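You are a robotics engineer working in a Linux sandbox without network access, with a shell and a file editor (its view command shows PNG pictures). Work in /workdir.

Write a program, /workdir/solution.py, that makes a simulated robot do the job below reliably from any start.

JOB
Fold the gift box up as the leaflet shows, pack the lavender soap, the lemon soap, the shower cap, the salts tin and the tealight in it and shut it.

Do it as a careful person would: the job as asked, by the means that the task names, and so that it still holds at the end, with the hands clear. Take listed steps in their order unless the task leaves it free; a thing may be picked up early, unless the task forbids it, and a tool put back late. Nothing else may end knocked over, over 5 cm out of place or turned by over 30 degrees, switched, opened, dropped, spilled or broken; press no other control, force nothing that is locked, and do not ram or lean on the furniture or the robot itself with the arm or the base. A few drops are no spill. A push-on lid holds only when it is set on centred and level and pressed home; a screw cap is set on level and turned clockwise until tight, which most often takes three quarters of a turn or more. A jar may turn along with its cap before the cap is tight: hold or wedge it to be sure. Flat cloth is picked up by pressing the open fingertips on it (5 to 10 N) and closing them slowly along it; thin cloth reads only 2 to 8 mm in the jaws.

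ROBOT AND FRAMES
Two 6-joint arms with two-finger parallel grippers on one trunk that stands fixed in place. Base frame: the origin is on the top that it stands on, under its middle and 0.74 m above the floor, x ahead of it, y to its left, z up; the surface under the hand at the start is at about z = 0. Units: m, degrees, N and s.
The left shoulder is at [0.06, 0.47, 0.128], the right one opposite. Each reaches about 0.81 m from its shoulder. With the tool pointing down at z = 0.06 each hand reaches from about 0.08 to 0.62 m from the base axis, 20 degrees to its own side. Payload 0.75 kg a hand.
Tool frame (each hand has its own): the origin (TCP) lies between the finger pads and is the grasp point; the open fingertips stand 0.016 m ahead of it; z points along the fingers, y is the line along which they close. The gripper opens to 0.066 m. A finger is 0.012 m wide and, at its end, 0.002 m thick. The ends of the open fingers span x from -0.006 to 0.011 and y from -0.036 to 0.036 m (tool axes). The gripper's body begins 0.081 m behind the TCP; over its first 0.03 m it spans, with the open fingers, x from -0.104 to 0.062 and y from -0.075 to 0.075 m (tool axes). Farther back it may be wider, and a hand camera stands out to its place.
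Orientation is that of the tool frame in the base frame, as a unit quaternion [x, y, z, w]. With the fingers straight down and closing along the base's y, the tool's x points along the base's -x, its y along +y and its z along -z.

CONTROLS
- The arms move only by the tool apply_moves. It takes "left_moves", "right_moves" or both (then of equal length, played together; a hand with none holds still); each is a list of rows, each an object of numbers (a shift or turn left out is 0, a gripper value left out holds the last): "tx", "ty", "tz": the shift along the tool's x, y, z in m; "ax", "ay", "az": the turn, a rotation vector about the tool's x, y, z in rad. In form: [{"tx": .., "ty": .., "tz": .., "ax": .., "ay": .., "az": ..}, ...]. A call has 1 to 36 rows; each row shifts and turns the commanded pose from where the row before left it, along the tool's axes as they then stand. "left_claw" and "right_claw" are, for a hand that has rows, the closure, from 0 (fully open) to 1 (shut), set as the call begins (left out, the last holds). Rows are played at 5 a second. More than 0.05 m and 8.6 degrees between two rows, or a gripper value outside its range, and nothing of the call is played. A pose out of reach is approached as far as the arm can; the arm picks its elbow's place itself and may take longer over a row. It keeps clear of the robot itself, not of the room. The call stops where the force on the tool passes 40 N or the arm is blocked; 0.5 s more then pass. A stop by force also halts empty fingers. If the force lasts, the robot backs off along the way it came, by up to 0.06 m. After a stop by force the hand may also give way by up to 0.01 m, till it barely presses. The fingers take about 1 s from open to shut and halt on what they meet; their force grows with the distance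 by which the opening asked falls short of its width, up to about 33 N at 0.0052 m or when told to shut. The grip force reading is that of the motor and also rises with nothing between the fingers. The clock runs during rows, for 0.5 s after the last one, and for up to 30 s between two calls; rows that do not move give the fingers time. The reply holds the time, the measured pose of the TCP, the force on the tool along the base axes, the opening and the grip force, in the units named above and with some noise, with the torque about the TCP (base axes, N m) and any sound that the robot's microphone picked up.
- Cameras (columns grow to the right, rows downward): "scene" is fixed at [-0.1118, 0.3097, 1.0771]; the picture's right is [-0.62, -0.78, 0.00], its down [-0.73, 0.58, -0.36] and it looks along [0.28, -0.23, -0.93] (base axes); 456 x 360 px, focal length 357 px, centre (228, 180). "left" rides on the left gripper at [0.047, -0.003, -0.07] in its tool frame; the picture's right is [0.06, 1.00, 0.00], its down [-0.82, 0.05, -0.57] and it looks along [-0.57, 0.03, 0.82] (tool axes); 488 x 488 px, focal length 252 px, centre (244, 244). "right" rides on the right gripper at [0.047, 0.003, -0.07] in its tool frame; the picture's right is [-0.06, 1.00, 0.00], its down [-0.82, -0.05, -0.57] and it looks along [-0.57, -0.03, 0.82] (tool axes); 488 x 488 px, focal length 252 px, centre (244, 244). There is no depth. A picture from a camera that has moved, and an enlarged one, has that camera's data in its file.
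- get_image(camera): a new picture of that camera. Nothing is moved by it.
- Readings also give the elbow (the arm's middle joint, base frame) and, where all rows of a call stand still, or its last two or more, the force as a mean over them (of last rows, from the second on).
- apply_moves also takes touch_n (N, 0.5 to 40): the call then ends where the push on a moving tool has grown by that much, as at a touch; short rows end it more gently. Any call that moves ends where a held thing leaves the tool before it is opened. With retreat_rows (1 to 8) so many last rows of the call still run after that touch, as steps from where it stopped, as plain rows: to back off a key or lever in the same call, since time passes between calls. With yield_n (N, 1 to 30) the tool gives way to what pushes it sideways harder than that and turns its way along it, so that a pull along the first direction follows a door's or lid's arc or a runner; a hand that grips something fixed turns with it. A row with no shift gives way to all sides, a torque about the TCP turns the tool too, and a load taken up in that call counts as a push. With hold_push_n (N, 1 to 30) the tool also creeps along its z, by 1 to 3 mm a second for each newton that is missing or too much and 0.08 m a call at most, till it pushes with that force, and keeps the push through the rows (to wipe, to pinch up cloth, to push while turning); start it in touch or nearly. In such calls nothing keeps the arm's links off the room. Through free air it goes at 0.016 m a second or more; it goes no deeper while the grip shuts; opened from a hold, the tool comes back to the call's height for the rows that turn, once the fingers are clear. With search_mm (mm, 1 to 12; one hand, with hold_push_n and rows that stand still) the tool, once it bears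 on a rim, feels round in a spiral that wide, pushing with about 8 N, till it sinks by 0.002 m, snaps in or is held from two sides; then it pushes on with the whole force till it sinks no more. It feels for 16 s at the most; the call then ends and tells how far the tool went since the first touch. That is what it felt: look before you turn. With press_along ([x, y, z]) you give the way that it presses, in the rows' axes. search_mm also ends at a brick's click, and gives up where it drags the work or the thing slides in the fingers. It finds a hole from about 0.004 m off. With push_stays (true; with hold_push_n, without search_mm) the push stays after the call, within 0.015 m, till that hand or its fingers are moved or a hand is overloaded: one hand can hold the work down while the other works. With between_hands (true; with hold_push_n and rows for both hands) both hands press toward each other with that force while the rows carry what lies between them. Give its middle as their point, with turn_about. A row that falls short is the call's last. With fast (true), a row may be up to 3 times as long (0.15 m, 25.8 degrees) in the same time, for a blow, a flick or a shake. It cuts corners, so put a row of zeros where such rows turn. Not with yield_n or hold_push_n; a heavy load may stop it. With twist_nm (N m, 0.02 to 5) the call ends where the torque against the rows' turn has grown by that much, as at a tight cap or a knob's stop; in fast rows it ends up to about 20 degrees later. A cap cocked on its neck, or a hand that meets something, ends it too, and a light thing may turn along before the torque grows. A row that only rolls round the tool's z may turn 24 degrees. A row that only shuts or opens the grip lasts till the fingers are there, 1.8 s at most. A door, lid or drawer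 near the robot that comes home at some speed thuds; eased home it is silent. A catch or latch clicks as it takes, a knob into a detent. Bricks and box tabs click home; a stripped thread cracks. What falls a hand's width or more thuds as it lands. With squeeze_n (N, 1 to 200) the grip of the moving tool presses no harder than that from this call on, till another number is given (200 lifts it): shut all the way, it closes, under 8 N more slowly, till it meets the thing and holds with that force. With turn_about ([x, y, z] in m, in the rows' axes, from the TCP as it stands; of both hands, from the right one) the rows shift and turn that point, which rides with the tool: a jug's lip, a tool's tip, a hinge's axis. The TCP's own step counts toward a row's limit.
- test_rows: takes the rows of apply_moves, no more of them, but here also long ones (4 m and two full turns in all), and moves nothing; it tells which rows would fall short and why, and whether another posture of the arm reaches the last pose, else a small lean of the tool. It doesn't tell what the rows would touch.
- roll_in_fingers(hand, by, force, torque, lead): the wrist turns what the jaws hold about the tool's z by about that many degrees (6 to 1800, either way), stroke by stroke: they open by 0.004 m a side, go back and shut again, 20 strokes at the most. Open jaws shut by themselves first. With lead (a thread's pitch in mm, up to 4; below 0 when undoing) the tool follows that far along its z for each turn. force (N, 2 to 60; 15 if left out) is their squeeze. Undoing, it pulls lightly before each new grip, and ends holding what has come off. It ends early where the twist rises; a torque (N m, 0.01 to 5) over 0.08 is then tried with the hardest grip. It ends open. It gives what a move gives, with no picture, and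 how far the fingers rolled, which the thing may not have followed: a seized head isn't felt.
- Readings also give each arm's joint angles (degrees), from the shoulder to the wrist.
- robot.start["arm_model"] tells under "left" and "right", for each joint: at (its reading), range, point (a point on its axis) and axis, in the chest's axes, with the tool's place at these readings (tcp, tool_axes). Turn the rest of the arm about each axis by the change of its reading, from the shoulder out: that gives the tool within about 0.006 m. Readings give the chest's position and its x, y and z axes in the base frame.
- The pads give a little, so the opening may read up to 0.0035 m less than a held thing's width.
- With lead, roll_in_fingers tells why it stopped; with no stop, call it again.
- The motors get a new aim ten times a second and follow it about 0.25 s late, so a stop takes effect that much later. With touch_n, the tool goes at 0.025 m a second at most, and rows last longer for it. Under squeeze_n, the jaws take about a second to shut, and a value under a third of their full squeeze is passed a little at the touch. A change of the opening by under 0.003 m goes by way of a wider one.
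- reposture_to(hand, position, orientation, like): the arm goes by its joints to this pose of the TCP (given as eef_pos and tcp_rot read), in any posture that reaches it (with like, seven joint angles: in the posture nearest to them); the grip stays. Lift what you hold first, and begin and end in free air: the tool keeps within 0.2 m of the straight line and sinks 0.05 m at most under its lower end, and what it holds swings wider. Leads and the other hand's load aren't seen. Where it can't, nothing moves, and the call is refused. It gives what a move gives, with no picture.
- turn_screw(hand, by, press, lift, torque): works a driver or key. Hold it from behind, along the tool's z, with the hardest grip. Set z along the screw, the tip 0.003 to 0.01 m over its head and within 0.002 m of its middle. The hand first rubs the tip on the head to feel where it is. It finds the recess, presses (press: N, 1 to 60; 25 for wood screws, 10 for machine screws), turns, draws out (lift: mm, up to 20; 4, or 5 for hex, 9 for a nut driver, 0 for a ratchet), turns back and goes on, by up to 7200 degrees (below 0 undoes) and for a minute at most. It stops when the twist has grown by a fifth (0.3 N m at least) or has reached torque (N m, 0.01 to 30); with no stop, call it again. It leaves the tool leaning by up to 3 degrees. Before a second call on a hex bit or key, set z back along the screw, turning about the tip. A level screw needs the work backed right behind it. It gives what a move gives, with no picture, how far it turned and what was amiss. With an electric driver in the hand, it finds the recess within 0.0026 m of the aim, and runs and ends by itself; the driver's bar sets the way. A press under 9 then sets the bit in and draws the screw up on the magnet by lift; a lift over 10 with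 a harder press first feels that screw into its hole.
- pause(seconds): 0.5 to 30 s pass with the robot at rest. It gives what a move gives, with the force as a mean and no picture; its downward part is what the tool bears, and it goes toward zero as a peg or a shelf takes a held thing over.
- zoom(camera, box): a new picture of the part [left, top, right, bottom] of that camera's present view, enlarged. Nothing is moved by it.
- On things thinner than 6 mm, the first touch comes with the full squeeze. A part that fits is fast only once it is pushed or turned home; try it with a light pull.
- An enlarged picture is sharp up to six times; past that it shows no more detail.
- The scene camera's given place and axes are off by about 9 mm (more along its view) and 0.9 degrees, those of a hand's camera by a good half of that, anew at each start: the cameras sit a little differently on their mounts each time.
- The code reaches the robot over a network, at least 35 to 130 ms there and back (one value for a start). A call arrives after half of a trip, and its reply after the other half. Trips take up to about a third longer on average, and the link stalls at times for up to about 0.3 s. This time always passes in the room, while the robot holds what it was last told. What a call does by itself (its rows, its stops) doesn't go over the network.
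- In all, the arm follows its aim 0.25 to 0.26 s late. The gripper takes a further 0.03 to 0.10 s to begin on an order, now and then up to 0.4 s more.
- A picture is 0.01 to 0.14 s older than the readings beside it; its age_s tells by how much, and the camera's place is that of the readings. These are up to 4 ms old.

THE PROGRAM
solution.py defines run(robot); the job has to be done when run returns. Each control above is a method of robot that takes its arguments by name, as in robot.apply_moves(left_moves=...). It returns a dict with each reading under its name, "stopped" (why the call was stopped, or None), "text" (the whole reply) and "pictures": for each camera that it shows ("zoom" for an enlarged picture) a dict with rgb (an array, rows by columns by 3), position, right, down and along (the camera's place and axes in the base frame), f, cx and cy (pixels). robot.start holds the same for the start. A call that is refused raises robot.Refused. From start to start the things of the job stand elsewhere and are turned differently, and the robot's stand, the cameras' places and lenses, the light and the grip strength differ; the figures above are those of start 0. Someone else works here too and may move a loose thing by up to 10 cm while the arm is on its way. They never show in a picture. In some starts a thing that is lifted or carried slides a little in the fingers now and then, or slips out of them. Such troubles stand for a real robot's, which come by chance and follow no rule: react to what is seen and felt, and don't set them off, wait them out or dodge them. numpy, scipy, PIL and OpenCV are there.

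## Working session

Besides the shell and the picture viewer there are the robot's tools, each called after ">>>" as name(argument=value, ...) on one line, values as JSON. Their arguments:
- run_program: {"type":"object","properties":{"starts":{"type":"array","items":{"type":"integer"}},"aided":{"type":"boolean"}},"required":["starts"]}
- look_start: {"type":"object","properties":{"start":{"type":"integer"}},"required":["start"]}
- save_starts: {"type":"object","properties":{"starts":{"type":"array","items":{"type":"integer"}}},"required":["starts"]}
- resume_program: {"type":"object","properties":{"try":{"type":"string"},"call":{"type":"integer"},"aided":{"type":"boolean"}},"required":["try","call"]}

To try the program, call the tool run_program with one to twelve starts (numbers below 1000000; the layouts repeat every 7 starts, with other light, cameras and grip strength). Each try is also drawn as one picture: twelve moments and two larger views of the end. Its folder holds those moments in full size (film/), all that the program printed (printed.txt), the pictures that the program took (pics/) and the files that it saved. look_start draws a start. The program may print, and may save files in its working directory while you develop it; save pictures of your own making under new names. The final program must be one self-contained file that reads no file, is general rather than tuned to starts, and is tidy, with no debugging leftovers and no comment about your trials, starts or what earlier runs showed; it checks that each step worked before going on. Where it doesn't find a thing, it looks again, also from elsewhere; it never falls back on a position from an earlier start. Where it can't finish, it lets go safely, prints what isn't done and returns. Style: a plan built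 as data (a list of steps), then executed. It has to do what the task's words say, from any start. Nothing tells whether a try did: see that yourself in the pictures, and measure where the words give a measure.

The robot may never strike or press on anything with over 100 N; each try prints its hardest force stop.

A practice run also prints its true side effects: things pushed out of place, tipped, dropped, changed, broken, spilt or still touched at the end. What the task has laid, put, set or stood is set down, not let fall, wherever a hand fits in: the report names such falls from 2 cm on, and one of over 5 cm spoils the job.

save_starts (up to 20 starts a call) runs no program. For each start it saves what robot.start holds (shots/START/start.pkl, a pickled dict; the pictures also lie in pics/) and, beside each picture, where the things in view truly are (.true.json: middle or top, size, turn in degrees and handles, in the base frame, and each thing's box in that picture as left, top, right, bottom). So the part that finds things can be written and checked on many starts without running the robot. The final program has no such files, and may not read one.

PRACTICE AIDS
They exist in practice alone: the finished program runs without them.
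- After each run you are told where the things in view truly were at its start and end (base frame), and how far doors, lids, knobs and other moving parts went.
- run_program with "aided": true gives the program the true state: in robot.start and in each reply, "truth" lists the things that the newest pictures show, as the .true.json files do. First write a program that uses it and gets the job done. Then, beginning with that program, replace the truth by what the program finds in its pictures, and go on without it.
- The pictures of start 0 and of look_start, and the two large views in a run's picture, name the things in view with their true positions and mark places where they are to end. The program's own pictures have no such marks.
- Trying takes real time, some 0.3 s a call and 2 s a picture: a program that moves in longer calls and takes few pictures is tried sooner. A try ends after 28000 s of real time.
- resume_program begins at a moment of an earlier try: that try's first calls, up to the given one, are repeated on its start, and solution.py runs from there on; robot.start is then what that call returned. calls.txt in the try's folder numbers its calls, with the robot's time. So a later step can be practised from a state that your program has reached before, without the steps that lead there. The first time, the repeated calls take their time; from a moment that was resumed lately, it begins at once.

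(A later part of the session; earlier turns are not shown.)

```bash
cd /workdir; cat src/jobs.py src/ground.py src/body.py src/card.py
```

```text
# ---------------------------------------------------------------- what each step asks of the hands
class Option:
    """One way for a hand to do its part: key poses in the box frame, and the line that it works on."""

    def __init__(self, keys, cost=0.0, line=np.nan, **details):
        self.keys, self.cost, self.line = np.array(keys), cost, line
        self.__dict__.update(details)


class Part:
    """All options of one hand in a job, and the jaws' opening at each key pose."""

    def __init__(self, options, widths, hover=0.035, scrape=NONE):
        if not options:
            raise Trouble("there is no room for the fingers")
        self.options, self.widths, self.scrape = options, np.r_[widths[0], widths], scrape
        keys = np.array([o.keys for o in options])
        self.keys = np.concatenate([raised(keys[:, :1], hover), keys], 1)
        self.balls = hand_balls(self.keys, self.widths)
        self.cost, self.line = np.array([(o.cost, o.line) for o in options]).T

    def only(self, good):
        return Part([o for o, keep in zip(self.options, good) if keep], self.widths[1:])

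    def costs(self, cell, hand, boxes, slack=0.0):
        """For each box pose and option: what it costs this hand, infinite where it cannot."""
        costs = np.full((len(boxes), len(self.options)), np.inf)
        wrists = apply(boxes, self.keys[:, 1, :3, 3] - 0.2 * self.keys[:, 1, :3, 2])
        near = np.argwhere(np.linalg.norm(wrists - SHOULDER[hand], axis=-1) < 0.605)
        for chunk in np.array_split(near, len(near) * len(self.widths) // 2000 + 1):
            q = ik(hand, boxes[chunk[:, 0], None] @ self.keys[chunk[:, 1]])
            good = (joint_room(q).min(-1) > -0.01) & (np.abs(np.diff(q, axis=1)).max((1, 2), initial=0) < 120)
            a = balls(hand, q[good], self.widths)
            room = np.min([cell.leeway(hand, q[good], self.widths), cell.ground.gap(a) - 0.004,
                           table_gap(a[..., FINGERS:, :]) - 0.005], (0, 2))
            room = np.minimum(room, lookup(cell.ground.table, a[:, 1, [0, FINGERS // 2]]).min(-1))
            cramped = np.maximum(0.26 - np.linalg.norm(a[:, 1, 0, :2] - SHOULDER[hand][:2], axis=1), 0)
            jam = np.maximum(digging(hand, q[good, 1], boxes[chunk[good, 0], :3, :3] @ self.scrape) - 0.75, 0)
            stretched = np.maximum(50 - q[good, 1, 2], 0)
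            cost = 100 * np.maximum(0.015 - room, 0) + 20 * cramped + stretched / 20 + 6 * jam
            costs[tuple(chunk[good].T)] = np.where(room > -slack, cost, np.inf)
        return costs + self.cost

    def arm(self, cell, hand, box, option, keys=slice(None)):
        """Balls that cover the arm at the key poses of an option, as the robot's guard sees it."""
        return cell.arms[hand].felt(ik(hand, box @ self.keys[option, keys]), self.widths[keys]).reshape(-1, 4)


class Job:
    """A working hand and a helping hand at the card, which passes through the given shapes.

    Each phase names the key poses of the one hand and of the other that are taken at the same time."""

    def __init__(self, work, hold, shapes, phases=((slice(None), slice(2)),)):
        points = np.concatenate([card_points(angles) for angles in shapes])
        self.card, self.phases = thinned(points), phases
        hold = hold.only(point_gap(hold.balls[:, :2], points[points[:, 2] > 0.008]).min(1) > 0.005)
        off = np.nan_to_num(np.abs(work.line[:, None] - hold.line))
        pair = np.full(off.shape, np.inf)
        for k, a in enumerate(work.balls):
            near = np.flatnonzero(off[k] < 0.031)
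            apart = np.min([gap(hold.balls[near, h][:, -1], a[w].reshape(-1, 4)) for w, h in phases], 0)
            pair[k, near] = np.where(apart > 0.014, 60 * np.maximum(0.03 - apart, 0) + 20 * off[k, near], np.inf)
        useful = np.isfinite(pair).any(0)
        self.work, self.hold, self.pair = work, hold.only(useful), pair[:, useful]

    def solve(self, cell, boxes, slack=0.0):
        """For each box pose the least cost, with the working hand and the two options that give it."""
        best, choice = np.full(len(boxes), np.inf), [None] * len(boxes)
        card = cell.ground.card_cost(boxes, self.card, slack)
        variety = 0.6 * min(cell.setbacks, 3) * np.random.default_rng(cell.setbacks).random((len(self.pair), 1))
        for hand in SIGN:
            where = np.flatnonzero(np.isfinite(card))
            work = self.work.costs(cell, hand, boxes[where], slack)
            where, work = where[np.isfinite(work).any(1)], work[np.isfinite(work).any(1)]
            for k, works, holds in zip(where, work, self.hold.costs(cell, OTHER[hand], boxes[where], slack)):
                table = works[:, None] + holds + self.pair + card[k] + variety - variety.mean()
                for _ in range(3):
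                    w, h = np.unravel_index(table.argmin(), table.shape)
                    if table[w, h] >= best[k]:
                        break
                    if all(gap(self.work.arm(cell, hand, boxes[k], w, a), self.hold.arm(cell, OTHER[hand], boxes[k], h, b))
                           > 0.01 + cell.caution for a, b in self.phases):
                        best[k], choice[k] = table[w, h], (hand, w, h)
                    table[w, h] = np.inf
        return best, choice

    def prepare(self, cell, choice):
        hand, w, h = choice
        busy = [with_radii(apply(cell.box, self.card), 0.008),
                self.work.arm(cell, hand, cell.box, w), self.hold.arm(cell, OTHER[hand], cell.box, h)]
        clear_way(cell, np.concatenate(busy), cell.box)
        team = Team(cell, hand, self.work.options[w], self.hold.options[h])
        team.engage(self.work.widths[0])
        return team


class Series:
    """Jobs that follow one another while the box lies still; the first is the one to be done now."""

    def __init__(self, first, *later):
        self.first, self.later, self.prepare = first, later, first.prepare

    def solve(self, cell, boxes, slack=0.0):
        costs, choice = self.first.solve(cell, boxes, slack)
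        for job in self.later:
            good = np.isfinite(costs)
            costs[good] += np.minimum(0.6 * job.solve(cell, boxes[good], slack)[0], 7)
        return costs, choice


def make_presses():
    """Poses of shut fingers that stand on the origin, upright or leaning, and what each costs."""
    for heading, tilt in [(0, 0)] + list(itertools.product(range(0, 360, 45), (18, 34))):
        for roll in (0, 90, 180, 270):
            T = aim(np.zeros(3), leaning(turn(2, heading) @ X, tilt), turn(2, heading + roll) @ X)
            corners = apply(T, [(x, y, TIP) for x in (-0.006, 0.009) for y in (-0.002, 0.002)])
            yield raised(T, -corners[:, 2].min()), tilt / 60


PRESSES = list(make_presses())


def pressing(spots, across=None):
    """Ways to set the shut fingertips on one of these spots; the first spots are the better ones."""
    return Part([Option([pose(spot) @ T], 0.02 * rank + cost, np.nan if across is None else spot @ across)
                 for rank, spot in enumerate(np.array(spots)) for T, cost in PRESSES], [0])


class Lever:
    """Poses of a hand whose outer finger works on a flap that lies beyond a crease."""

    def __init__(self, crease, out, length, roll, aside=0):
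        self.crease, self.out, self.length, self.roll, self.aside = vec(*crease, 0), out, length, roll, aside
        self.along = np.cross(Z, out)
        self.line = self.crease @ self.along

    def finger(self, out, height, tilt, width=OPEN):
        point = self.crease + out * self.out + (height + 0.0055 * sin(abs(self.aside))) * Z
        return aim(point, leaning(self.out, tilt, self.along, self.aside), self.roll * self.out,
                   (0.002, self.roll * width / 2, TIP))

    def through(self, width, *stops):
        """Poses from the fingertip's places (mm out from the crease, mm up) and tilts."""
        return [self.finger(out / 1000, height / 1000, tilt, width) for out, height, tilt in stops]

    def rim(self, angle, more=0.0, height=0.0, tilt=5):
        """The fingertip at the flap's cut edge."""
        radius = self.length + more
        return self.finger(radius * cos(angle), radius * sin(angle) + height, tilt)

    def face(self, angle, width=NARROW):
        """The fingertip on the flap's outer face."""
        radius = self.length - np.interp(angle, (0, 40, 90), (0.004, 0.009, 0.012))
        return self.finger(radius * cos(angle), radius * sin(angle) + 0.001,
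                           np.interp(angle, (20, 65, 150), (5, 15, 28)), width)


def flap_job(cell, fold):
    """Raise a side, a wing or the lid's flap."""
    name, angles, top = fold.name, cell.angles, fold.top
    s = -1 if name.endswith("-") else 1
    if name.startswith("side"):
        out, length, places = s * X, WALL, [(s * HX, y) for y in (0, 0.035, -0.035, 0.07, -0.07)]
        spots = [(-s * x, y, CARD) for x in (0.02, 0.045) for y in (0, 0.025, -0.025, 0.05, -0.05, 0.075, -0.075)]
    elif name.startswith("wing"):
        out, length, places = s * X, 0.0444, [(s * WING_X, y) for y in (0.245, 0.212, 0.28)]
        spots = [(-s * x, y, CARD) for x in (0.02, 0.045) for y in (0.235, 0.21, 0.26, 0.185, 0.295)]
    else:
        out, length, places = Y, 0.044, [(x, FLAP_Y) for x in (0, 0.035, -0.035)]
        spots = [(x, y, CARD) for y in (0.2, 0.16) for x in (0, 0.03, -0.03, 0.06, -0.06)]
    levers = [Lever(place, out, length, roll, aside) for place in places for roll in (1, -1) for aside in (0, 20, -20)]
    works = [Option([v.rim(0, 0.012) if angles[name] < 45 else v.face(30, OPEN), v.face(30, OPEN), v.face(65, OPEN), v.face(top)],
                    0.05 * (k // 6) + abs(v.aside) / 25, v.line, lever=v) for k, v in enumerate(levers)]
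    return Job(Part(works, [OPEN, OPEN, OPEN, NARROW], scrape=-out * (angles[name] < 4)), pressing(spots, np.cross(Z, out)),
               [{**angles, name: a} for a in (0, 20, 55, 90, top)])


EAR_JAWS, EAR_START = 0.036, 10


def ear_pose(name, angle, roll, side=86.0):
    """An upright hand astride an ear's upper edge; it turns only part of the way with an ear that points outward."""
    s, t = (-1 if name.endswith("-") else 1), (-1 if name.startswith("front") else 1)
    along, facing = (vec(-s * sin(a), t * cos(a), 0) for a in (angle, np.clip(EAR_START, angle, angle + 45)))
    root = vec(s * (HX + 0.037 * cos(side) / sin(side)), t * EAR_Y, 0.037)
    return aim(root + 0.046 * along, -Z, roll * np.cross(Z, facing), (0.002, 0, TIP))


def ear_job(cell, fold):
    name, angles = fold.name, cell.angles
    turns = np.r_[angles[name], np.linspace(max(angles[name], EAR_START), fold.top, 6)]
    works = [Option([ear_pose(name, a, roll) for a in turns], roll=roll) for roll in (1, -1)]
    rows = (-0.06, 0, 0.06, 0.115) + (-0.115,) * int(angles["front"] < 3)
    spots = [(x, y, CARD) for y in rows for x in (-0.065, -0.02, 0.02, 0.065)]
    return Job(Part(works, [EAR_JAWS] * 2 + [0] * 5), pressing(spots), [{**angles, name: a} for a in turns])


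def front_job(cell, stops, scrape):
    """Work on the front wall; each stop gives the jaws' opening, and the outer fingertip's place and tilt."""
    angles, works = cell.angles, []
    for x, roll in itertools.product((0, -0.022, 0.022), (1, -1)):
        edge, wall = Lever((x, -INNER_Y), -Y, 0.0515, roll), Lever((x, -HY), -Y, 0, roll)
        works.append(Option([wall.through(*stop)[0] for stop in stops], 5 * abs(x), wall.line, lever=edge, wall=wall))
    spots = [(x, y, CARD) for y in (0.03, 0.01, 0.055) for x in (0, -0.022, 0.022)]
    shapes = [angles] + [{**angles, "front": f, "top": t, "inner": 0} for f, t in ((55, 0), (90, 0), (90, 50), (90, 150))]
    return Job(Part(works, [width for width, _ in stops], scrape=scrape), pressing(spots, X), shapes)


def stand_job(cell, fold):
    lying = cell.angles["front"] < 25
    stops = [(123, 0, 5), (113, 2, 25)] if lying else [(125, 90, 25), (100, 48, 25)]
    return front_job(cell, [(OPEN, stop) for stop in stops + [(55, 64, 24), (-24, 53, 15)]], lying * Y)


def roll_job(cell, fold):
    return front_job(cell, [(0.056, (115, 75, 32)), (0.056, (100, 40, 32)), (0.056, (2, 33, 32)), (0, (0, 8, -8)), (0, (0, 8, 8))], NONE)


ITEM_TOPS = [vec(*slot, CARD + size[2]) for _, size, slot, *_ in ITEMS]
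LINES, HOOK, RAISED = (0, 0.035, -0.035), 0.048, 33
Way = collections.namedtuple("Way", "x tilt roll")


def lid_shapes(cell, *pairs):
    return [{**cell.angles, "back": back, "lid": lid} for back, lid in pairs]


def wing_pose(way, back, lid):
    """A hand that holds a wing by its upper edge."""
    place = frames({"back": back, "lid": lid, "wing+": 90, "wing-": 90})["wing+" if way.x > 0 else "wing-"]
    point = apply(place, (way.x + 0.028 * np.sign(way.x), 0.208, CARD / 2))
    return aim(point, leaning(-Y, 0.45 * (back + lid)), way.roll * X, (0.002, 0, TIP))


def back_job(cell, fold):
    pairs = np.linspace((cell.angles["back"], cell.angles["lid"]), (fold.top, 0), 4)
    ways = [Way(side * WING_X, 0, roll) for side in (1, -1) for roll in (1, -1)]
    works = [Option([wing_pose(way, *pair) for pair in pairs], way=way) for way in ways]
    return Job(Part(works, [NARROW, 0, 0, NARROW]), pressing(ITEM_TOPS), lid_shapes(cell, *pairs))


def poke(way, point, end):
    """Shut fingers that lean toward the box's front or back end (-1, 1), the leading corner of their tips on a point."""
    return aim(point, leaning(end * Y, way.tilt), -end * way.roll * X, (0.0085 if way.roll > 0 else -0.005, 0, TIP))


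def on_lid(way, back, lid, radius):
    return apply(frames({"back": back, "lid": lid})["lid"], (way.x, LID_Y + radius, 0))


def lid_pose(way, back, lid):
    """Shut fingertips on the lid's outer face, near its end."""
    radius = FLAP_Y - LID_Y - np.interp(back + lid, (0, 40, 90, 135, 150), (0.01, 0.016, 0.03, 0.04, 0.05))
    return poke(way, on_lid(way, back, lid, radius), 1)


def hook_pose(way, back, lid):
    """An open hand with one fingertip on the lid, near its crease, and the other behind the back wall."""
    point = on_lid(way, back, lid, HOOK / sin(max(lid, 65)))
    return aim(point, leaning(Y, 40), way.roll * Y, (0.003, -way.roll * OPEN / 2, TIP))


def stop_pose(way, off=0.001):
    """Fingertips in front of the front wall, to keep the box from sliding."""
    return poke(way, vec(way.x, -HY - CARD / 2 - off, 0.04), -1)


def flap_pose(way, lid, flap, off=0.0):
    """Fingertips on the outer face of the lid's flap."""
    return poke(way, apply(frames({"back": 90, "lid": lid, "flap": flap})["flap"], (way.x, FLAP_Y + 0.022, -off)), -1)


def press_pose(way, point):
    return poke(way, point + 0.0135 * vec(0, cos(way.tilt) / 2, sin(way.tilt)), -1)


def guards(cell):
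    """Ways for the helping hand to stand in front of the box, clear of the lid as that swings over, and their costs."""
    lid = np.concatenate([card_points(shape, ["lid", "flap"]) for shape in lid_shapes(cell, *[(90, a) for a in range(20, 70, 5)])])
    ways = [Way(*way) for way in itertools.product(LINES, (38, 45, 52), (1, -1))]
    return [(way, (way.roll < 0) + abs(way.tilt - 42) / 20) for way in ways if point_gap(hand_balls(stop_pose(way), 0), lid) > 0.003]


def raise_job(cell, fold):
    start, works = (max(cell.angles["back"], 12), cell.angles["lid"]), []
    pairs = [(50, 0), (80, 0), (90, 15), (90, 40), (90, fold.top), (36, 22)]
    for x, (tilt, roll) in itertools.product(LINES, ((30, 1), (38, 1), (38, -1))):
        way = Way(x, tilt, roll)
        keys = [pose(shift) @ lid_pose(way, *start) for shift in ((0, 0.048, 0.02), (0, 0.04, -0.018))]
        works.append(Option(keys + [lid_pose(way, *pair) for pair in pairs], 5 * abs(x) + 0.1 * (1 - roll), x, way=way))
    holds = [Option([press_pose(way, top), raised(stop_pose(way, 0.012), 0.035), stop_pose(way)], cost, way.x, way=way)
             for way, cost in guards(cell) for top in ITEM_TOPS]
    return Job(Part(works, [0] * 8), Part(holds, [0] * 3), lid_shapes(cell, start, *pairs[:3]),
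               ((slice(6), slice(2)), (slice(5, 9), slice(2, 4))))


def tuck_job(cell, fold):
    start = (cell.angles["back"], cell.angles["lid"]) if cell.angles["back"] > RAISED else (45, 33)
    pairs = [start, (90, 65), (90, 90)]
    works = [Option([pose(0.03 * Y) @ hook_pose(way, *start)] + [hook_pose(way, *pair) for pair in pairs], 5 * abs(way.x), way.x, way=way)
             for way in (Way(x, 40, roll) for x in LINES for roll in (1, -1))]
    holds = [Option([stop_pose(way, 0.012), flap_pose(way, 65, 60, 0.025), flap_pose(way, 80, 112), press_pose(way, on_lid(way, 90, 90, 0.15))],
                    cost, way.x, way=way) for way, cost in guards(cell)]
    return Job(Part(works, [OPEN] * 4), Part(holds, [0] * 4), lid_shapes(cell, *pairs[:2]), ((slice(None), slice(None)),))


# ---------------------------------------------------------------- the table and what stands on it
CELL, CORNER = 0.005, vec(-0.45, -0.75)
GRID = CORNER + CELL * np.stack(np.mgrid[:250, :300], -1)


def lookup(field, points, step=(CELL, CELL, 0.01)):
    n = field.ndim
    index = np.rint((points[..., :n] - np.r_[CORNER, 0][:n]) / step[:n]).astype(int)
    return field[tuple(np.clip(index[..., k], 0, field.shape[k] - 1) for k in range(n))]


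def depth(mask):
    """How far each cell lies inside a mask (below 0: outside)."""
    return CELL * (ndimage.distance_transform_edt(mask) - ndimage.distance_transform_edt(~mask))


class Ground:
    """Where the table bears, and the room around things that must not be touched."""

    def __init__(self, table, height):
        self.table = depth(table)
        solid = height[..., None] >= 0.01 * np.arange(42)
        solid[0, 0, 0] = True
        self.distance = ndimage.distance_transform_edt(~solid, sampling=(CELL, CELL, 0.01)).astype("f4")

    def gap(self, a):
        return (lookup(self.distance, a) - a[..., 3]).min(-1)

    def card_cost(self, boxes, card, slack=0.0, margin=0.0):
        """What each box pose costs: the card keeps off things and on the table, and what is raised off the robot."""
        costs, high = [], card[:, 2] > 0.008
        for chunk in np.array_split(boxes, len(boxes) // 100 + 1):
            a = with_radii(apply(chunk, card), 0.002)
            room = np.minimum(self.gap(a) - margin, lookup(self.table, a).min(-1) + 0.07)
            cost = 20 * np.maximum(-np.min([post_gap(a, *plinth, 0.02) for plinth in PLINTHS], 0), 0)
            if high.any():
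                a = a[:, high]
                room = np.min([room, mast_gap(a, 0.02)] + [post_gap(a, SHOULDER[hand], 0.075, 1) for hand in SIGN], 0)
                cost += sum(100 * np.maximum(-post_gap(a, *plinth, 0.02), 0) for plinth in PLINTHS)
            costs.append(np.where(room > -slack, cost + 100 * np.maximum(0.012 - room, 0), np.inf))
        return np.concatenate(costs)


# ---------------------------------------------------------------- clearance
FINGER = np.array([(0.002, 0.002, 0.011, 0.006), (0, 0.006, -0.004, 0.010), (-0.003, 0.011, -0.026, 0.016),
                   (-0.016, 0.016, -0.055, 0.016), (0.016, 0.016, -0.058, 0.016)])
PALM = np.array([(0, 0.045, -0.112, 0.034), (0, -0.045, -0.112, 0.034), (0, 0, -0.118, 0.04),
                 (-0.072, 0, -0.11, 0.035), (0.047, 0, -0.078, 0.02), (0, 0, -0.16, 0.042), (0, 0, -0.2, 0.045)])
FINGERS, HAND = 2 * len(FINGER), 2 * len(FINGER) + len(PALM)
MAST_FOOT, MAST_LEAN = vec(0.033, 0, 0), vec(-0.33, 0, 1)
PLINTHS = [((0, 0), 0.055)] + [(SHOULDER[hand][:2], 0.11) for hand in SIGN]


def with_radii(centres, radii):
    return np.concatenate([centres, np.broadcast_to(np.reshape(radii, (-1, 1)), centres.shape[:-1] + (1,))], -1)


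def hand_balls(T, width):
    """Balls (x, y, z, radius) that cover a hand: the fingers first, then the palm."""
    local = np.r_[FINGER, FINGER * (1, -1, 1, 1), PALM]
    spread = np.r_[[Y] * len(FINGER), [-Y] * len(FINGER), 0 * PALM[:, :3]] * np.asarray(width)[..., None, None] / 2
    return with_radii(apply(T, local[:, :3] + spread), local[:, 3])


def balls(hand, q, width):
    """Balls that cover a whole arm."""
    points, _, T = chain(hand, q)
    shoulder, elbow, wrist = (points[..., None, k, :] for k in (1, 2, 3))
    return np.concatenate([hand_balls(T, width),
                           with_radii(wrist + np.linspace(0.2, 1, 5)[:, None] * (elbow - wrist), 0.042),
                           with_radii(elbow + np.linspace(0.25, 0.75, 3)[:, None] * (shoulder - elbow), 0.05)], -2)


def gap(a, b):
    """For each set of balls in a, the least distance to the balls b."""
    if not len(b):
        return np.ones(a.shape[:-2])
    apart = (cdist(a.reshape(-1, 4)[:, :3], b[:, :3]) - b[:, 3]).min(1)
    return (apart.reshape(a.shape[:-1]) - a[..., 3]).min(-1)


def point_gap(a, points):
    """For each set of balls, the least distance to some points, up to 5 cm."""
    if not len(points):
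        return np.ones(a.shape[:-2])
    return (np.minimum(cKDTree(points).query(a[..., :3], distance_upper_bound=0.1)[0], 0.1) - a[..., 3]).min(-1)


def post_gap(a, xy, radius, top):
    """For each set of balls, the least distance to an upright cylinder."""
    out, up = np.hypot(a[..., 0] - xy[0], a[..., 1] - xy[1]) - radius, a[..., 2] - top
    return (np.where((out > 0) & (up > 0), np.hypot(out, up), np.maximum(out, up)) - a[..., 3]).min(-1)


def mast_gap(a, radius):
    """For each set of balls, the least distance to the leaning mast of the scene camera."""
    off = a[..., :3] - MAST_FOOT - a[..., 2:3] * MAST_LEAN
    return (np.hypot(0.95 * off[..., 0], off[..., 1]) - radius - a[..., 3]).min(-1)


def table_gap(a):
    return (a[..., 2] - a[..., 3]).min(-1)


def joint_room(q):
    """Room left to the joint limits (a degree counts as 2 mm), and till the wrist is over the shoulder."""
    wrist = 0.06 * cos(q[..., 1]) + 0.3 * sin(q[..., 1]) + 0.3 * sin(q[..., 1] + q[..., 2])
    return np.minimum(0.002 * np.minimum(q - LOW, HIGH - q).min(-1), wrist - 0.07)


def own_gap(hand, q, a):
    """Room left to the joint limits, the arm's base and the mast."""
    base = SHOULDER[hand][:2]
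    return np.min([joint_room(q), mast_gap(a, 0.029), post_gap(a, (0, 0), 0.06, 0.068),
                   post_gap(a[..., :HAND, :], base, 0.12, 0.082), post_gap(a[..., :HAND, :], base, 0.08, 0.18)], 0)


# ---------------------------------------------------------------- the blank
# Box frame: origin under the middle of the floor panel, +y toward the lid, z up.
CARD = 0.003
HX, HY, WALL = 0.1015, 0.0915, 0.053
EAR_Y, TOP_Y, INNER_Y, LID_Y, FLAP_Y, WING_X = 0.0885, 0.1445, 0.151, 0.145, 0.3175, 0.0975


def make_panels():
    """name: (parent, point on the crease, crease axis, outline); folding up turns about the axis."""
    def both(half):
        return [(x, y) for x, y in half] + [(-x, y) for x, y in half[::-1]]
    panels = {
        "floor": (None, None, None, both([(HX, -HY), (HX, HY)])),
        "front": ("floor", (0, -HY), (-1, 0), both([(0.1028, -TOP_Y), (0.1028, -HY)])),
        "top": ("front", (0, -TOP_Y), (-1, 0), both([(0.0988, -INNER_Y), (0.0988, -TOP_Y)])),
        "inner": ("top", (0, -INNER_Y), (-1, 0), both([(0.097, -0.2025), (0.0988, -INNER_Y)])),
        "back": ("floor", (0, HY), (1, 0), both([(HX, HY), (HX, LID_Y)])),
        "lid": ("back", (0, LID_Y), (1, 0), both([(WING_X, LID_Y), (WING_X, FLAP_Y)])),
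        "flap": ("lid", (0, FLAP_Y), (1, 0), both([(0.0917, FLAP_Y), (0.0802, 0.3615)])),
    }
    for s, tag in ((1, "+"), (-1, "-")):
        def put(points, t=1):
            return [(s * x, t * y) for x, y in points][::s * t]
        panels["side" + tag] = ("floor", (s * HX, 0), (0, -s),
                                put([(HX, -EAR_Y), (0.1544, -EAR_Y), (0.1544, EAR_Y), (HX, EAR_Y)]))
        ear = [(0.1043, EAR_Y), (0.1524, EAR_Y), (0.1524, 0.1283), (0.1428, 0.1483), (0.1043, 0.1483)]
        panels["front ear" + tag] = ("side" + tag, (0, -EAR_Y), (-1, 0), put(ear, -1))
        panels["back ear" + tag] = ("side" + tag, (0, EAR_Y), (1, 0), put(ear))
        panels["wing" + tag] = ("lid", (s * WING_X, 0), (0, -s),
                                put([(WING_X, 0.1515), (0.110, 0.1555), (0.1215, 0.166), (0.132, 0.181),
                                     (0.1419, 0.200), (0.1419, 0.2925), (WING_X, 0.309)]))
    return panels


PANELS = make_panels()
NAMES = list(PANELS)
HINGES = NAMES[1:]
TABS = [[(s * 0.039, -0.2025), (s * 0.040, -0.2055), (s * 0.072, -0.2055), (s * 0.073, -0.2025)][::s] for s in (1, -1)]
PLATES = [(name, PANELS[name][3]) for name in NAMES] + [("inner", tab) for tab in TABS]


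def frames(angles):
    """For each panel the pose that takes its flat coordinates into the box frame."""
    out = {"floor": np.eye(4)}
    for name, (parent, point, axis, _) in PANELS.items():
        if parent:
            R, pivot = expm(np.radians(angles.get(name, 0.0)) * vec(*axis, 0)), vec(*point, CARD / 2)
            out[name] = out[parent] @ pose(pivot - R @ pivot, R)
    return out


def sides(outline):
    """Both ends and the outward normal of each side of an outline that runs anticlockwise."""
    ends = zip(np.array(outline), np.roll(outline, -1, 0))
    return [(a, b, unit(vec(b[1] - a[1], a[0] - b[0]))) for a, b in ends]


def inside(outline, xy):
    return np.all([(xy - a) @ normal < 0 for a, _, normal in sides(outline)], 0)


def along_sides(outline, gap):
    """Evenly spread points on an outline, each with the direction of its side."""
    counts = [round(np.linalg.norm(b - a) / gap) for a, b, _ in sides(outline)]
    return [(*(a + (b - a) * (k + 0.5) / n), *unit(b - a)) for (a, b, _), n in zip(sides(outline), counts) for k in range(n)]


def make_cover(outline, gap=0.02):
    """Points that cover a panel."""
    grid = np.mgrid[-0.16:0.16:gap, -0.21:0.37:gap].reshape(2, -1).T
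    xy = np.r_[np.array(along_sides(outline, 0.015))[:, :2], grid[inside(outline, grid)], outline]
    return np.c_[xy, np.full(len(xy), CARD / 2)]


COVER = {name: make_cover(PANELS[name][3]) for name in NAMES}


def card_points(angles, names=NAMES):
    places = frames(angles)
    return np.concatenate([apply(places[name], COVER[name]) for name in names])


def thinned(points, step=0.02):
    """Of the points in each cell of a grid, the one farthest from the box's long axis."""
    points = points[np.argsort(-np.abs(points[:, 0]) - 0.3 * np.abs(points[:, 1]))]
    cells = np.rint(points / step + (0, 0, 0.1)).astype(int) @ (1, 100, 10000)
    return points[np.unique(cells, return_index=True)[1]]
```

```bash
cd /workdir; cat src/ops.py src/arm.py src/motion.py
```

```text
# ---------------------------------------------------------------- folding
class Team:
    """One hand works on the card while the other pins it; poses and forces are given in the box frame."""

    def __init__(self, cell, hand, work, hold):
        self.cell, self.hand, self.holder, self.work, self.hold = cell, hand, OTHER[hand], work, hold

    def engage(self, width):
        cell, box = self.cell, self.cell.box
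        cell.bring({self.hand: (box @ raised(self.work.keys[0], 0.035), width),
                    self.holder: (box @ raised(self.hold.keys[0], 0.035), 0)})
        cell.confirm(self.hand, box)

    def pin(self):
        self.cell.press({self.holder: self.cell.box @ self.hold.keys[0]})

    def lead(self, path, push=NONE, brace=None, claw=None, **limits):
        cell, R = self.cell, self.cell.box[:3, :3]
        paths, pushes = {self.hand: [cell.box @ T for T in path]}, {self.hand: R @ push}
        if brace is not None:
            paths[self.holder], pushes[self.holder] = [cell.arms[self.holder].aim], R @ brace - (14 + 1.5 * np.linalg.norm(brace)) * Z
        cell.play(paths, pushes, None if claw is None else {self.hand: claw}, **limits)

    def guide(self, path, push=NONE, work=None):
        """Lead the helping hand, and with it the working one if that has a path too."""
        paths = {hand: [self.cell.box @ T for T in way] for hand, way in ((self.holder, path), (self.hand, work)) if way}
        self.cell.play(paths, {self.holder: self.cell.box[:3, :3] @ push})

    def place(self):
        return np.linalg.inv(self.cell.box) @ self.cell.arms[self.hand].pose

    def insist(self, goal, push=NONE):
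        """Hold a pose against the card's resistance: what the soft arm falls short is added to its aim."""
        more = NONE
        for _ in range(2):
            short = (goal - self.place())[:3, 3]
            if np.linalg.norm(short) > 0.0025:
                more = unit(more + short) * min(np.linalg.norm(more + short), 0.012)
                self.lead([pose(more) @ goal] * 2, push)

    @contextlib.contextmanager
    def pinching(self, force):
        self.cell.jaws(self.hand, 0, squeeze_n=force)
        try:
            yield
        finally:
            self.cell.jaws(self.hand, NARROW)

    def look(self, **expected):
        self.cell.expect(**expected)
        self.cell.look(self.hand)

    def look_on(self, **expected):
        """Look with the helping hand, whose fingers open for that."""
        self.cell.expect(**expected)
        self.cell.jaws(self.holder, OPEN, 4)
        self.cell.look(self.holder)
        self.cell.jaws(self.holder, 0, 4)


def steps(step, *stops):
    """Values on the way through some stops, without the first, at most a step apart."""
    return [value for a, b in zip(stops, stops[1:])
            for value in np.linspace(a, b, int(np.abs(np.subtract(b, a)).sum() / step) + 2)[1:]]


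def meet_edge(team, lever, force, tilt):
    """Set the outer fingertip on the table, and let it glide up to a flap's cut edge."""
    rim = functools.partial(lever.rim, 0, tilt=tilt)
    team.lead([rim(0.007, height) for height in (0.014, 0.008, 0.004, 0.0015, 0)], -3 * Z)
    if team.cell.arms[team.hand].force[2] > 13:
        team.cell.arms[team.hand].bear()
    away = (team.place()[:3, 3] - rim()[:3, 3]) @ lever.out
    team.lead([rim(share * away) for share in (1, 1, 0.75, 0.5, 0.25, 0)], -7 * lever.out - 4 * Z, 4 * lever.out)
    team.lead([rim()], -force * lever.out - 2 * Z)


def nudge(team, lever, force, tilt):
    """Lift a flat flap a little by friction on its cut edge; its crease then keeps it just off the table."""
    arm, rim = team.cell.arms[team.hand], functools.partial(lever.rim, 0, tilt=tilt)
    meet_edge(team, lever, force, tilt)
    low = arm.pose[2, 3]
    for height in (0.003, 0.004, 0.005, 0.0065):
        team.lead([rim(0, height)], -force * lever.out)
        if arm.pose[2, 3] - low > 0.002:
            break
    team.lead([rim(0, height)], -0.4 * force * lever.out)
    team.lead([rim(more, height) for more in (0.004, 0.011)])


def scuff(team, lever, hinges, top=40):
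    """Open a flat flap so far that it stays open by enough for a fingertip to fit under it."""
    cell = team.cell
    for force, tilt in ((7, 5), (8, 7.5), (6, 6)):
        nudge(team, lever, force, tilt)
        meet_edge(team, lever, 10, tilt)
        team.lead([lever.rim(a, tilt=12) for a in top * vec(0.12, 0.3, 0.5, 0.75, 1, 1, 1, 1, 1)], -9 * lever.out)
        team.look(**{name: (top / len(hinges), 20) for name in hinges})
        lifted = sum(cell.angles[name] for name in hinges) > 22
        team.lead([lever.rim(top, 0.012, tilt=12), lever.rim(25, 0.014)], brace=NONE)
        if lifted:
            return
    raise Trouble("the flap does not come up")


def bite(team, lever):
    """Get the outer fingertip under a flap that stands a little open."""
    team.lead([lever.rim(0, more, height) for more, height in ((0.011, 0.008), (0.007, 0.002), (0.002, 0.001), (-0.004, 0.001))],
              -3 * lever.out, NONE, OPEN)


def fold_flap(team, fold):
    """Fold a flap over far enough that it springs back to where it is wanted."""
    cell, lever, name, top = team.cell, team.work.lever, fold.name, fold.top
    team.pin()
    if cell.angles[name] < 45:
        if cell.angles[name] < 6:
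            scuff(team, lever, [name])
        bite(team, lever)
        team.lead([lever.face(a, OPEN) for a in (13, 26, 39, 52, 65)], -3 * lever.out)
    else:
        team.lead([lever.face(a, OPEN) for a in (30, 42, 54, 65)], -2 * lever.out, NONE)
    team.lead([lever.face(65, width) for width in np.linspace(OPEN, NARROW, 4)[1:]], -2 * lever.out, claw=NARROW)
    team.lead([lever.face(a) for a in np.linspace(65, top, 9)[1:]], -2 * lever.out)
    cell.wait(fold.dwell)
    back = min(fold.rest[name][0] - 3, 80)
    team.lead([lever.face(a) for a in np.linspace(top, back, 6)[1:]] + [raised(lever.face(back - 10), 0.035)])
    team.look(**{name: (np.mean(fold.rest[name]), 15)}, **{ear: (-20, 15) for ear in HINGES if PANELS[ear][0] == name})


def tuck_ear(team, fold):
    """Take an ear by its upper edge and turn it in far enough that it springs back to square."""
    cell, roll, name = team.cell, team.work.roll, fold.name
    start, side = cell.angles[name], cell.angles["side" + name[-1]]
    grip, taken, top = ear_pose(name, start, roll, side), max(start, EAR_START), fold.top if start < 90 else 70
    team.pin()
    team.lead(blend(team.place(), raised(grip, 0.035)) + [raised(grip, height) for height in (0.024, 0.012, 0)]
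              + [ear_pose(name, a, roll, side) for a in steps(10, start, taken)])
    with team.pinching(200):
        if cell.arms[team.hand].width < 0.001:
            raise Trouble("the ear is not in the fingers")
        team.lead([ear_pose(name, a, roll) for a in steps(8, taken, top)])
        cell.wait(fold.dwell)
        team.lead([ear_pose(name, a, roll) for a in steps(8, top, 88)])
    team.lead([raised(ear_pose(name, 88, roll), height) for height in (0.02, 0.04)])
    team.look(**{name: (87, 12)})


def stand_front(team, fold):
    """Stand the front wall up, with the fingerpad for a ramp, and break the first crease of the wall top."""
    cell, edge, wall = team.cell, team.work.lever, team.work.wall
    team.pin()
    if cell.angles["front"] < 25:
        scuff(team, edge, ["inner", "top"], 36)
        team.lead(wall.through(OPEN, (124, 10, 15), (120, 3, 25), (113, 1.5, 25), (106, 1.5, 25)), -1.5 * wall.out)
        team.lead(wall.through(OPEN, (103, 15, 25), (97, 28, 25), (88, 42, 25), (74, 55, 25)), -2 * wall.out)
    else:
        team.lead(wall.through(OPEN, (125, 90, 25), (118, 65, 25), (100, 48, 25), (86, 48, 25), (74, 55, 25)))
    team.lead(wall.through(OPEN, (55, 64, 24), (36, 72, 21), (18, 77, 18), (1, 78, 15)), -wall.out)
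    path, push = wall.through(OPEN, (-7, 77, 15), (-14, 74, 15), (-20, 68, 15), (-23, 60, 15), (-24, 53, 15)), -3 * wall.out - 2 * Z
    team.lead(path, push, 3 * wall.out)
    team.insist(path[-1], push)
    cell.wait(fold.dwell)
    team.lead(wall.through(OPEN, (-20, 68, 15), (0, 80, 15), (30, 85, 15), (60, 105, 15), (95, 108, 20)), brace=NONE)
    team.look(front=(50, 15), top=(48, 6), inner=(8, 8))


def roll_front(team, fold):
    """With one finger outside the front wall, lead the inner wall over with the other, and pinch its tabs home."""
    cell, wall = team.cell, team.work.wall
    team.pin()
    team.lead(wall.through(0.056, (115, 75, 32), (112, 50, 32), (100, 40, 32)))
    team.lead(wall.through(0.056, (85, 39, 32), (70, 38, 32), (56, 37, 32), (43, 35, 32)), brace=NONE)
    team.lead(wall.through(0.056, (32, 34, 32), (21, 33, 32), (11, 33, 32), (2, 33, 32)))
    team.lead(wall.through(0.046, (2, 37, 28), (2, 40, 25)), claw=0.046)
    team.lead(wall.through(0.04, (2, 41, 20), (2, 41, 12), (2, 41, 5)), claw=0.04)
    team.lead(wall.through(0.035, (2, 34, 0)), claw=0.035)
    team.lead(wall.through(0.03, (2, 26, 0), (2, 18, 0), (2, 8, 0)), claw=0.03)
    team.lead(wall.through(0.018, (2, 8, 0)), claw=0.018)
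    clicks = cell.clicks
    team.lead(wall.through(0, *[(-2, 8, 0)] * 4), claw=0, squeeze_n=200)
    for _ in range(6):
        if cell.clicks >= clicks + 2:
            break
        team.lead(wall.through(0, *[(-2, 8, tilt) for tilt in (4, 8, 4, 0, -4, -8, -4, 0) * 2]))
    team.lead(wall.through(0, *[(-2, 9, 0)] * 3), claw=NARROW)
    team.lead(wall.through(0, (-2, 30, 0), (-2, 55, 0), (-2, 80, 0)))
    if cell.clicks > clicks:
        team.look(front=(89, 3), top=(81, 3), inner=(99, 3))
    else:
        team.look(front=(60, 18), top=(48, 6), inner=(70, 25))


def crease_back(team, fold):
    """Lift the lid by a wing, so that it is the back wall's crease that bends, and let it down again."""
    cell, way = team.cell, team.work.way
    start = cell.angles["back"], cell.angles["lid"]
    team.pin()
    team.lead([raised(wing_pose(way, *start), height) for height in (0.035, 0.024, 0.012, 0)])
    with team.pinching(20):
        team.lead([wing_pose(way, *pair) for pair in steps(6.5, start, (fold.top, 0))], brace=NONE)
        cell.wait(fold.dwell)
        team.lead([wing_pose(way, back, 0) for back in steps(7, fold.top, 25)])
    team.lead([pose(vec(0, -0.2, 1) * height) @ wing_pose(way, 25, 0) for height in (0.02, 0.04, 0.06)])
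    team.look(back=(20, 10), lid=(start[1] / 2, 3 + abs(start[1])))


def raise_lid(team, fold):
    """Swing back wall and lid over to set their creases; the other hand holds the box down, then keeps it from sliding."""
    cell, way, guard = team.cell, team.work.way, team.hold.way
    start, lid = (cell.angles["back"], cell.angles["lid"]), np.clip(cell.angles["lid"], 0, 15)

    def swing(*pairs):
        return [lid_pose(way, *pair) for pair in steps(7, *pairs)]
    approach = (0.048, 0.02), (0.044, 0), (0.04, -0.018), (0.02, -0.018), (0.004, -0.016), (0, -0.008), (0, 0)
    team.pin()
    team.lead([pose((0, *shift)) @ lid_pose(way, *start) for shift in approach], brace=NONE)
    team.lead(swing(start, (90, lid), (90, 15)))
    team.guide([pose((0, -0.025, 0.055)) @ team.hold.keys[0], raised(stop_pose(guard, 0.012), 0.035)])
    team.look_on(back=(85, 10), lid=(20, 10))
    if cell.angles["back"] < 65:
        raise Trouble("the back wall has not come up")
    team.guide([raised(stop_pose(guard, 0.012), 0.018), stop_pose(guard, 0.012), stop_pose(guard)])
    team.lead(swing((90, 15), (90, fold.top)))
    cell.wait(fold.dwell)
    team.lead(swing((90, fold.top), (36, 22)) + [pose((0, 0.02, 0.01)) @ lid_pose(way, 36, 22)])
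    team.guide([stop_pose(guard, 0.012), raised(stop_pose(guard, 0.012), 0.035)])
    team.look_on(back=(46, 10), lid=(33, 10))


def tuck_lid(team, fold):
    """One hand brings the lid down and backs the box, while the other bends the flap in past the front wall."""
    cell, way, guard = team.cell, team.work.way, team.hold.way
    start = cell.angles["back"], cell.angles["lid"]
    team.guide([raised(stop_pose(guard, 0.012), 0.018), stop_pose(guard, 0.012), stop_pose(guard)])
    team.lead([pose(shift * Y) @ hook_pose(way, *start) for shift in (0.03, 0.015, 0)]
              + [hook_pose(way, *pair) for pair in steps(9, start, (90, 65))])
    team.guide([stop_pose(guard, 0.035), raised(stop_pose(guard, 0.045), 0.045), raised(stop_pose(guard, 0.04), 0.1)])
    team.look_on(back=(89, 3), lid=(65, 6))
    lid, flap = cell.angles["lid"], cell.angles["flap"]

    def following(*pairs):
        team.guide([flap_pose(guard, *pair) for pair in pairs], 2 * Y, [hook_pose(way, 90, a + 65 - lid) for a, _ in pairs])
    team.guide([flap_pose(guard, lid, flap, off) for off in (0.02, 0.01, 0.004, 0)])
    following(*steps(8, (lid, flap), (lid + 2, fold.top)))
    following(*steps(3, (lid + 2, fold.top), (80, fold.top)))
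    home = press_pose(guard, on_lid(guard, 90, 90, 0.15))
    team.guide([pose((0, -0.012, 0.01)) @ flap_pose(guard, 80, fold.top), pose((0, -0.035, 0.05)) @ home, raised(home, 0.05)])
    team.guide([raised(home, height) for height in (0.035, 0.025, 0.015, 0.007, 0)], -4 * Z, [hook_pose(way, 90, a) for a in (80, 82, 84, 86, 87)])
    team.lead([pose(vec(0, 0.6, 1) * height) @ hook_pose(way, 90, 87) for height in (0.01, 0.03, 0.06)])
    cell.wait(fold.dwell)
    team.guide([pose(vec(0, -0.8, 1) * height) @ home for height in (0.004, 0.02, 0.05, 0.09)])
    team.look_on(back=(88, 10), lid=(88, 10), flap=(87, 3))


# ---------------------------------------------------------------- the arms
ROW = ("tx", "ty", "tz", "ax", "ay", "az")


class Trouble(Exception):
    """A step cannot go on as planned."""


class Moved(Trouble):
    """A thing no longer lies where a move was planned for."""


class Short(Trouble):
    """An arm did not reach a pose."""


class Arm:
    """One arm: turns true tool poses into rows, allowing for joint offsets, sag and friction."""

    def __init__(self, hand, reading):
        self.hand = hand
        self.offset, self.bias, self.push = np.zeros(6), np.zeros(6), np.zeros(3)
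        self.rise = 0.0
        self.read(reading)
        self.command, self.goal = self.raw, self.q

    def read(self, r):
        self.raw = pose(r[self.hand + "_eef_pos"], Rotation.from_quat(r[self.hand + "_tcp_rot"]).as_matrix())
        coarse, fine = np.delete(vec(*r[self.hand + "_joint angles"]), 2), ik(self.hand, self.raw)
        self.q = fine if np.abs(fine - coarse).max() < 1.5 else coarse
        self.force, self.width = vec(*r[self.hand + "_force"]), r[self.hand + "_grip_width"]

    @property
    def pose(self):
        return fk(self.hand, self.q + self.offset)

    @property
    def aim(self):
        return fk(self.hand, self.goal + self.offset)

    @property
    def balls(self):
        return balls(self.hand, self.q + self.offset, self.width)

    def felt(self, q, width):
        """Balls that cover the arm where the robot's own guard, which goes by the readings, takes it to be."""
        return balls(self.hand, q - self.offset, width)

    def lag(self, q, way):
        """Where the joints come to rest relative to their command when they arrive moving that way."""
        points, axes, T = chain(self.hand, q)
        masses = ((0.8, 0.2 * points[1] + 0.8 * points[2]), (0.8, (points[2] + points[3]) / 2),
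                  (0.9, points[3] + T[:3, :3] @ vec(-0.02, 0, 0.09)))
        load = sum(axes[1] @ np.cross(c - points[1], -9.8 * m * Z) for m, c in masses)
        friction = vec(0.17, 0.6 + 0.08 * load, 0.55, 0.15, 0.3, 0.22)
        return self.bias + vec(0, 0.2 * load - 0.5, 0, 0, 0, 0) - way * friction

    def eased(self, path):
        """The path with its last stretch slowed down, so that the soft joints do not swing past its end."""
        a, b = ik(self.hand, ([self.aim] + path)[-2]), ik(self.hand, path[-1])
        if np.abs(b - a)[:3].max() < 1.2:
            return path
        return path[:-1] + [fk(self.hand, a + share * (b - a)) for share in (0.55, 0.85)] + path[-1:]

    def rows(self, path, push):
        """For each pose of the path, and two more to settle, the rows that lead there; push is a force to exert."""
        q, commands, way = self.q, [], np.zeros(6)
        self.push, before = push, self.push
        for k, T in enumerate(path):
            new = ik(self.hand, T) - self.offset
            way = np.clip((new - q) / 0.12, -1, 1) if np.abs(new - q).max() > 1e-6 else way
            q = new
            points, axes, _ = chain(self.hand, q)
            force = push if k else (push + before) / 2
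            give = np.cross(axes, T[:3, 3] - points) @ force / STIFFNESS
            commands.append(fk(self.hand, q + give - self.lag(q, way)))
        give = np.cross(axes, T[:3, 3] - points) @ push / STIFFNESS
        commands += [fk(self.hand, q + give - self.lag(q, share * way)) for share in (1, 0.4)]
        self.goal = q
        groups = []
        for command in commands:
            groups.append([])
            for T in blend(self.command, raised(command, self.rise), 0.048, 8.3):
                step = np.linalg.inv(self.command) @ T
                groups[-1].append(dict(zip(ROW, map(float, np.r_[step[:3, 3], logm(step[:3, :3])]))))
                self.command = T
        return groups

    def bear(self, least=0.0):
        """The fingertips stand on something firm: take the height at which they do for the one they were sent to."""
        self.rise = np.clip((self.pose - self.aim)[2, 3], least, 0.005)

    def learn(self):
        """After a move through free air: take in how far the arm fell short."""
        miss = self.q - self.goal
        if np.abs(miss).max() > 2.5:
            self.command = fk(self.hand, self.q - self.lag(self.q, 0))
        else:
            self.bias += 0.5 * np.clip(miss, -1, 1)

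    def halt(self):
        self.command, self.goal, self.push = self.raw, self.q, np.zeros(3)


# ---------------------------------------------------------------- moving both arms
REST = vec(0, -25, 105, 0, 95, 0)


class Motion:
    """The robot's arms, among the things that are believed to be on the table."""

    def __init__(self, robot):
        self.robot, self.reply, self.clicks = robot, robot.start, 0
        self.caution, self.setbacks = 0.0, 0
        self.arms = {hand: Arm(hand, robot.start) for hand in SIGN}
        self.box, self.angles, self.items, self.ground = np.eye(4), dict.fromkeys(NAMES, 0.0), {}, None
        self.chance = np.random.default_rng(0)

    def take(self, reply):
        self.reply = reply
        self.clicks += reply["text"].count("click")
        for arm in self.arms.values():
            arm.read(reply)

    def play(self, paths, push=None, claw=None, carrying=False, **limits):
        """Lead hands along their paths together; push gives forces (N) and claw the jaws' openings (m)."""
        paths = {hand: self.arms[hand].eased(list(path)) for hand, path in paths.items()}
        length = max(len(path) for path in paths.values())
        groups = {hand: self.arms[hand].rows(path + [path[-1]] * (length - len(path)), (push or {}).get(hand, NONE))
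                  for hand, path in paths.items()}
        rows = {hand: [] for hand in paths}
        for step in zip(*groups.values()):
            for hand, group in zip(groups, step):
                rows[hand] += group + [{}] * (max(map(len, step)) - len(group))
        claws = {hand + "_claw": float(np.clip(1 - width / OPEN, 0, 1)) for hand, width in (claw or {}).items()}
        for k in range(0, max(map(len, rows.values())), 36):
            moves = {hand + "_moves": rows[hand][k:k + 36] for hand in rows}
            self.take(self.robot.apply_moves(**moves, **claws, **limits))
            if "out of reach" in self.reply["text"]:
                for hand in paths:
                    self.arms[hand].halt()
                self.caution = min(self.caution + 0.004, 0.012)
                raise Short("a pose was out of reach")
            if self.reply["stopped"]:
                pushing = {hand: (arm.aim, arm.push) for hand, arm in self.arms.items() if arm.push.any()}
                for arm in self.arms.values():
                    arm.halt()
                if "left the tool" not in self.reply["stopped"] or carrying:
                    raise Trouble(self.reply["stopped"])
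                ends = {hand: [T] for hand, (T, _) in pushing.items()} | {hand: paths[hand][-1:] for hand in paths}
                return self.play(ends, {hand: force for hand, (_, force) in pushing.items()}, claw, True)

    def go(self, hand, goal, step=0.03, push=NONE, **limits):
        self.play({hand: blend(self.arms[hand].aim, goal, step)}, {hand: push}, **limits)

    def jaws(self, hand, width, rows=3, **limits):
        self.play({hand: [self.arms[hand].aim] * rows}, None, {hand: width}, **limits)

    def wait(self, seconds):
        self.take(self.robot.pause(seconds=seconds))

    def press(self, goals):
        """Set fingertips down on something firm, lightly at first."""
        for force, least in ((3, 0), (12, -0.003)):
            self.play({hand: blend(self.arms[hand].aim, T, 0.012) for hand, T in goals.items()}, dict.fromkeys(goals, -force * Z))
            for hand in goals:
                self.arms[hand].bear(least)

    def let_up(self):
        """Lift the hands that press on the card."""
        paths = {hand: blend(arm.aim, raised(arm.aim, 0.035), 0.018) for hand, arm in self.arms.items() if arm.push.any()}
        if paths:
            self.play(paths)

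    def leeway(self, hand, q, width, other=False):
        """Room left till the robot's own guard stops an arm; if asked, also for coming near the other arm."""
        arm, partner = self.arms[hand], self.arms[OTHER[hand]]
        a = arm.felt(q, width)
        room = own_gap(hand, q - arm.offset, a)
        if other:
            room = np.minimum(room, gap(a, balls(partner.hand, partner.q, partner.width)) - 0.008)
        return room - self.caution

    def back_off(self):
        """After a stop: lift the hands that are down among the things, aslant where the robot itself is in the way."""
        for hand, arm in self.arms.items():
            goals = pose(0.07 * Z + np.r_[[NONE], 0.04 * turn(2, np.arange(0, 360, 45)) @ X]) @ arm.aim
            room = np.minimum(self.leeway(hand, ik(hand, goals), arm.width, True), 0)
            for goal in goals[np.argsort(-room, kind="stable")[:3]] if arm.pose[2, 3] < 0.13 else []:
                with contextlib.suppress(Trouble):
                    self.go(hand, goal, 0.015)
                    break

    def placed(self):
        return [item for item in self.items.values() if item.pose is not None]

    def item_balls(self, without=None):
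        return np.concatenate([np.zeros((0, 4))] + [item.balls for item in self.placed() if item is not without])

    def holds(self, item):
        """Whether an item lies within the walls."""
        x, y, z = apply(np.linalg.inv(self.box), item.pose[:3, 3])
        return self.angles["front"] > 80 and abs(x) < HX - 0.012 and abs(y) < HY - 0.015 and z < 0.03

    def contents(self):
        """Points on top of the packed items, in the box frame."""
        tops = [item.balls[:, :3] + 0.008 * Z for item in self.placed() if self.holds(item)]
        return apply(np.linalg.inv(self.box), np.concatenate([np.zeros((0, 3))] + tops))

    def route(self, hand, goal, width, load):
        """A path through free air, or None: straight up, across by the joints, and straight down."""
        arm, other = self.arms[hand], self.arms[OTHER[hand]].balls
        items, card = self.item_balls(load), apply(self.box, card_points(self.angles))
        carried = np.zeros((0, 4)) if load is None else vec((0.014, 0, 0.004, 0.026), (-0.014, 0, 0.004, 0.026))

        def room(q, skip=0):
            a = balls(hand, q, width)
            b = np.concatenate([with_radii(apply(fk(hand, q), carried[:, :3]), carried[:, 3]), a], 1)
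            b = b[:, skip and skip + len(carried):]
            return np.min([self.leeway(hand, q, width, True), gap(a, other) - 0.012, self.ground.gap(b) - 0.004,
                           gap(b, items) - 0.005, point_gap(b, card) - 0.008, table_gap(b) - 0.005], 0)

        def ladder(T):
            """Joint angles on the way straight up from a pose, as far as that way is clear."""
            q = ik(hand, np.array([raised(T, h) for h in np.arange(0, 0.3, 0.02)]))
            clear = room(q, FINGERS)
            return q[:np.argmax(np.r_[clear, -1] < min(clear[0], 0) - 0.004)]

        def across(a, b):
            n = max(len(blend(fk(hand, a), fk(hand, b), 0.042, 7.2)), int(np.abs(b - a).max() / 7.2) + 1)
            return a + (b - a) * np.arange(1, n + 1)[:, None] / n

        if gap(balls(hand, ik(hand, goal), width), other) < 0.008:
            return None
        up, down = ladder(arm.aim), ladder(goal)
        least = min(0, room(up[:1], FINGERS)[0], room(down[:1], FINGERS)[0]) - 0.003
        ends = list(itertools.product(np.flatnonzero(room(up) > least), np.flatnonzero(room(down) > least)))
        ends.sort(key=lambda e: e[0] + e[1] + 0.5 * abs(e[0] - e[1]))
        tries = [(end, 0) for end in ends[:40:2] + ends[40::9]]
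        tries += [(ends[self.chance.integers(len(ends))], 6 + k / 12) for k in range(300 if ends else 0)]
        path = None
        for (i, j), spread in tries:
            via = (up[i] + down[j]) / 2 + spread * self.chance.normal(size=6) * (1, 1, 1, 0.5, 1, 1)
            via[1] -= spread / 2
            middle = np.r_[across(up[i], via), across(via, down[j])] if spread else across(up[i], down[j])
            stops = np.r_[up[i:i + 1], middle]
            clear = room(np.r_[middle, (stops[1:] + stops[:-1]) / 2]).min()
            if clear > (least if path is None else min(least + 0.002, 0)):
                least, path = clear, list(fk(hand, np.r_[up[i:0:-2][::-1], middle, down[:j][::2][::-1]][:-1])) + [goal]
            if least > 0:
                break
        return path

    def travel(self, hand, goal, claw=None, load=None, spare=2):
        """Go to a pose through free air; the other arm makes way if it has to."""
        arm, other = self.arms[hand], OTHER[hand]
        width, arm.rise = max(arm.width, claw or 0), 0.0
        path = self.route(hand, goal, width, load)
        try:
            if path is None and np.abs(self.arms[other].goal - REST).max() > 8:
                away = self.route(other, fk(other, REST), self.arms[other].width, None)
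                if away:
                    self.play({other: away})
                    path = self.route(hand, goal, width, load)
            if path is None:
                raise Trouble("no free way for the %s hand" % hand)
            self.play({hand: path}, None, None if claw is None else {hand: claw}, load is not None)
            arm.learn()
        except Short:
            if not spare:
                raise
            self.travel(hand, goal, claw, load, spare - 1)

    def bring(self, goals):
        """Bring hands to their poses, each with its opening; the one whose place is free goes first."""
        self.let_up()
        order = sorted(goals, key=lambda h: gap(balls(h, ik(h, goals[h][0]), OPEN), self.arms[OTHER[h]].balls) < 0.02)
        for hand in order * 2:
            if not close_to(self.arms[hand].aim, goals[hand][0], 0.003, 1):
                self.travel(hand, *goals[hand])

    def rest(self):
        self.bring({hand: (fk(hand, REST), None) for hand in SIGN})
```

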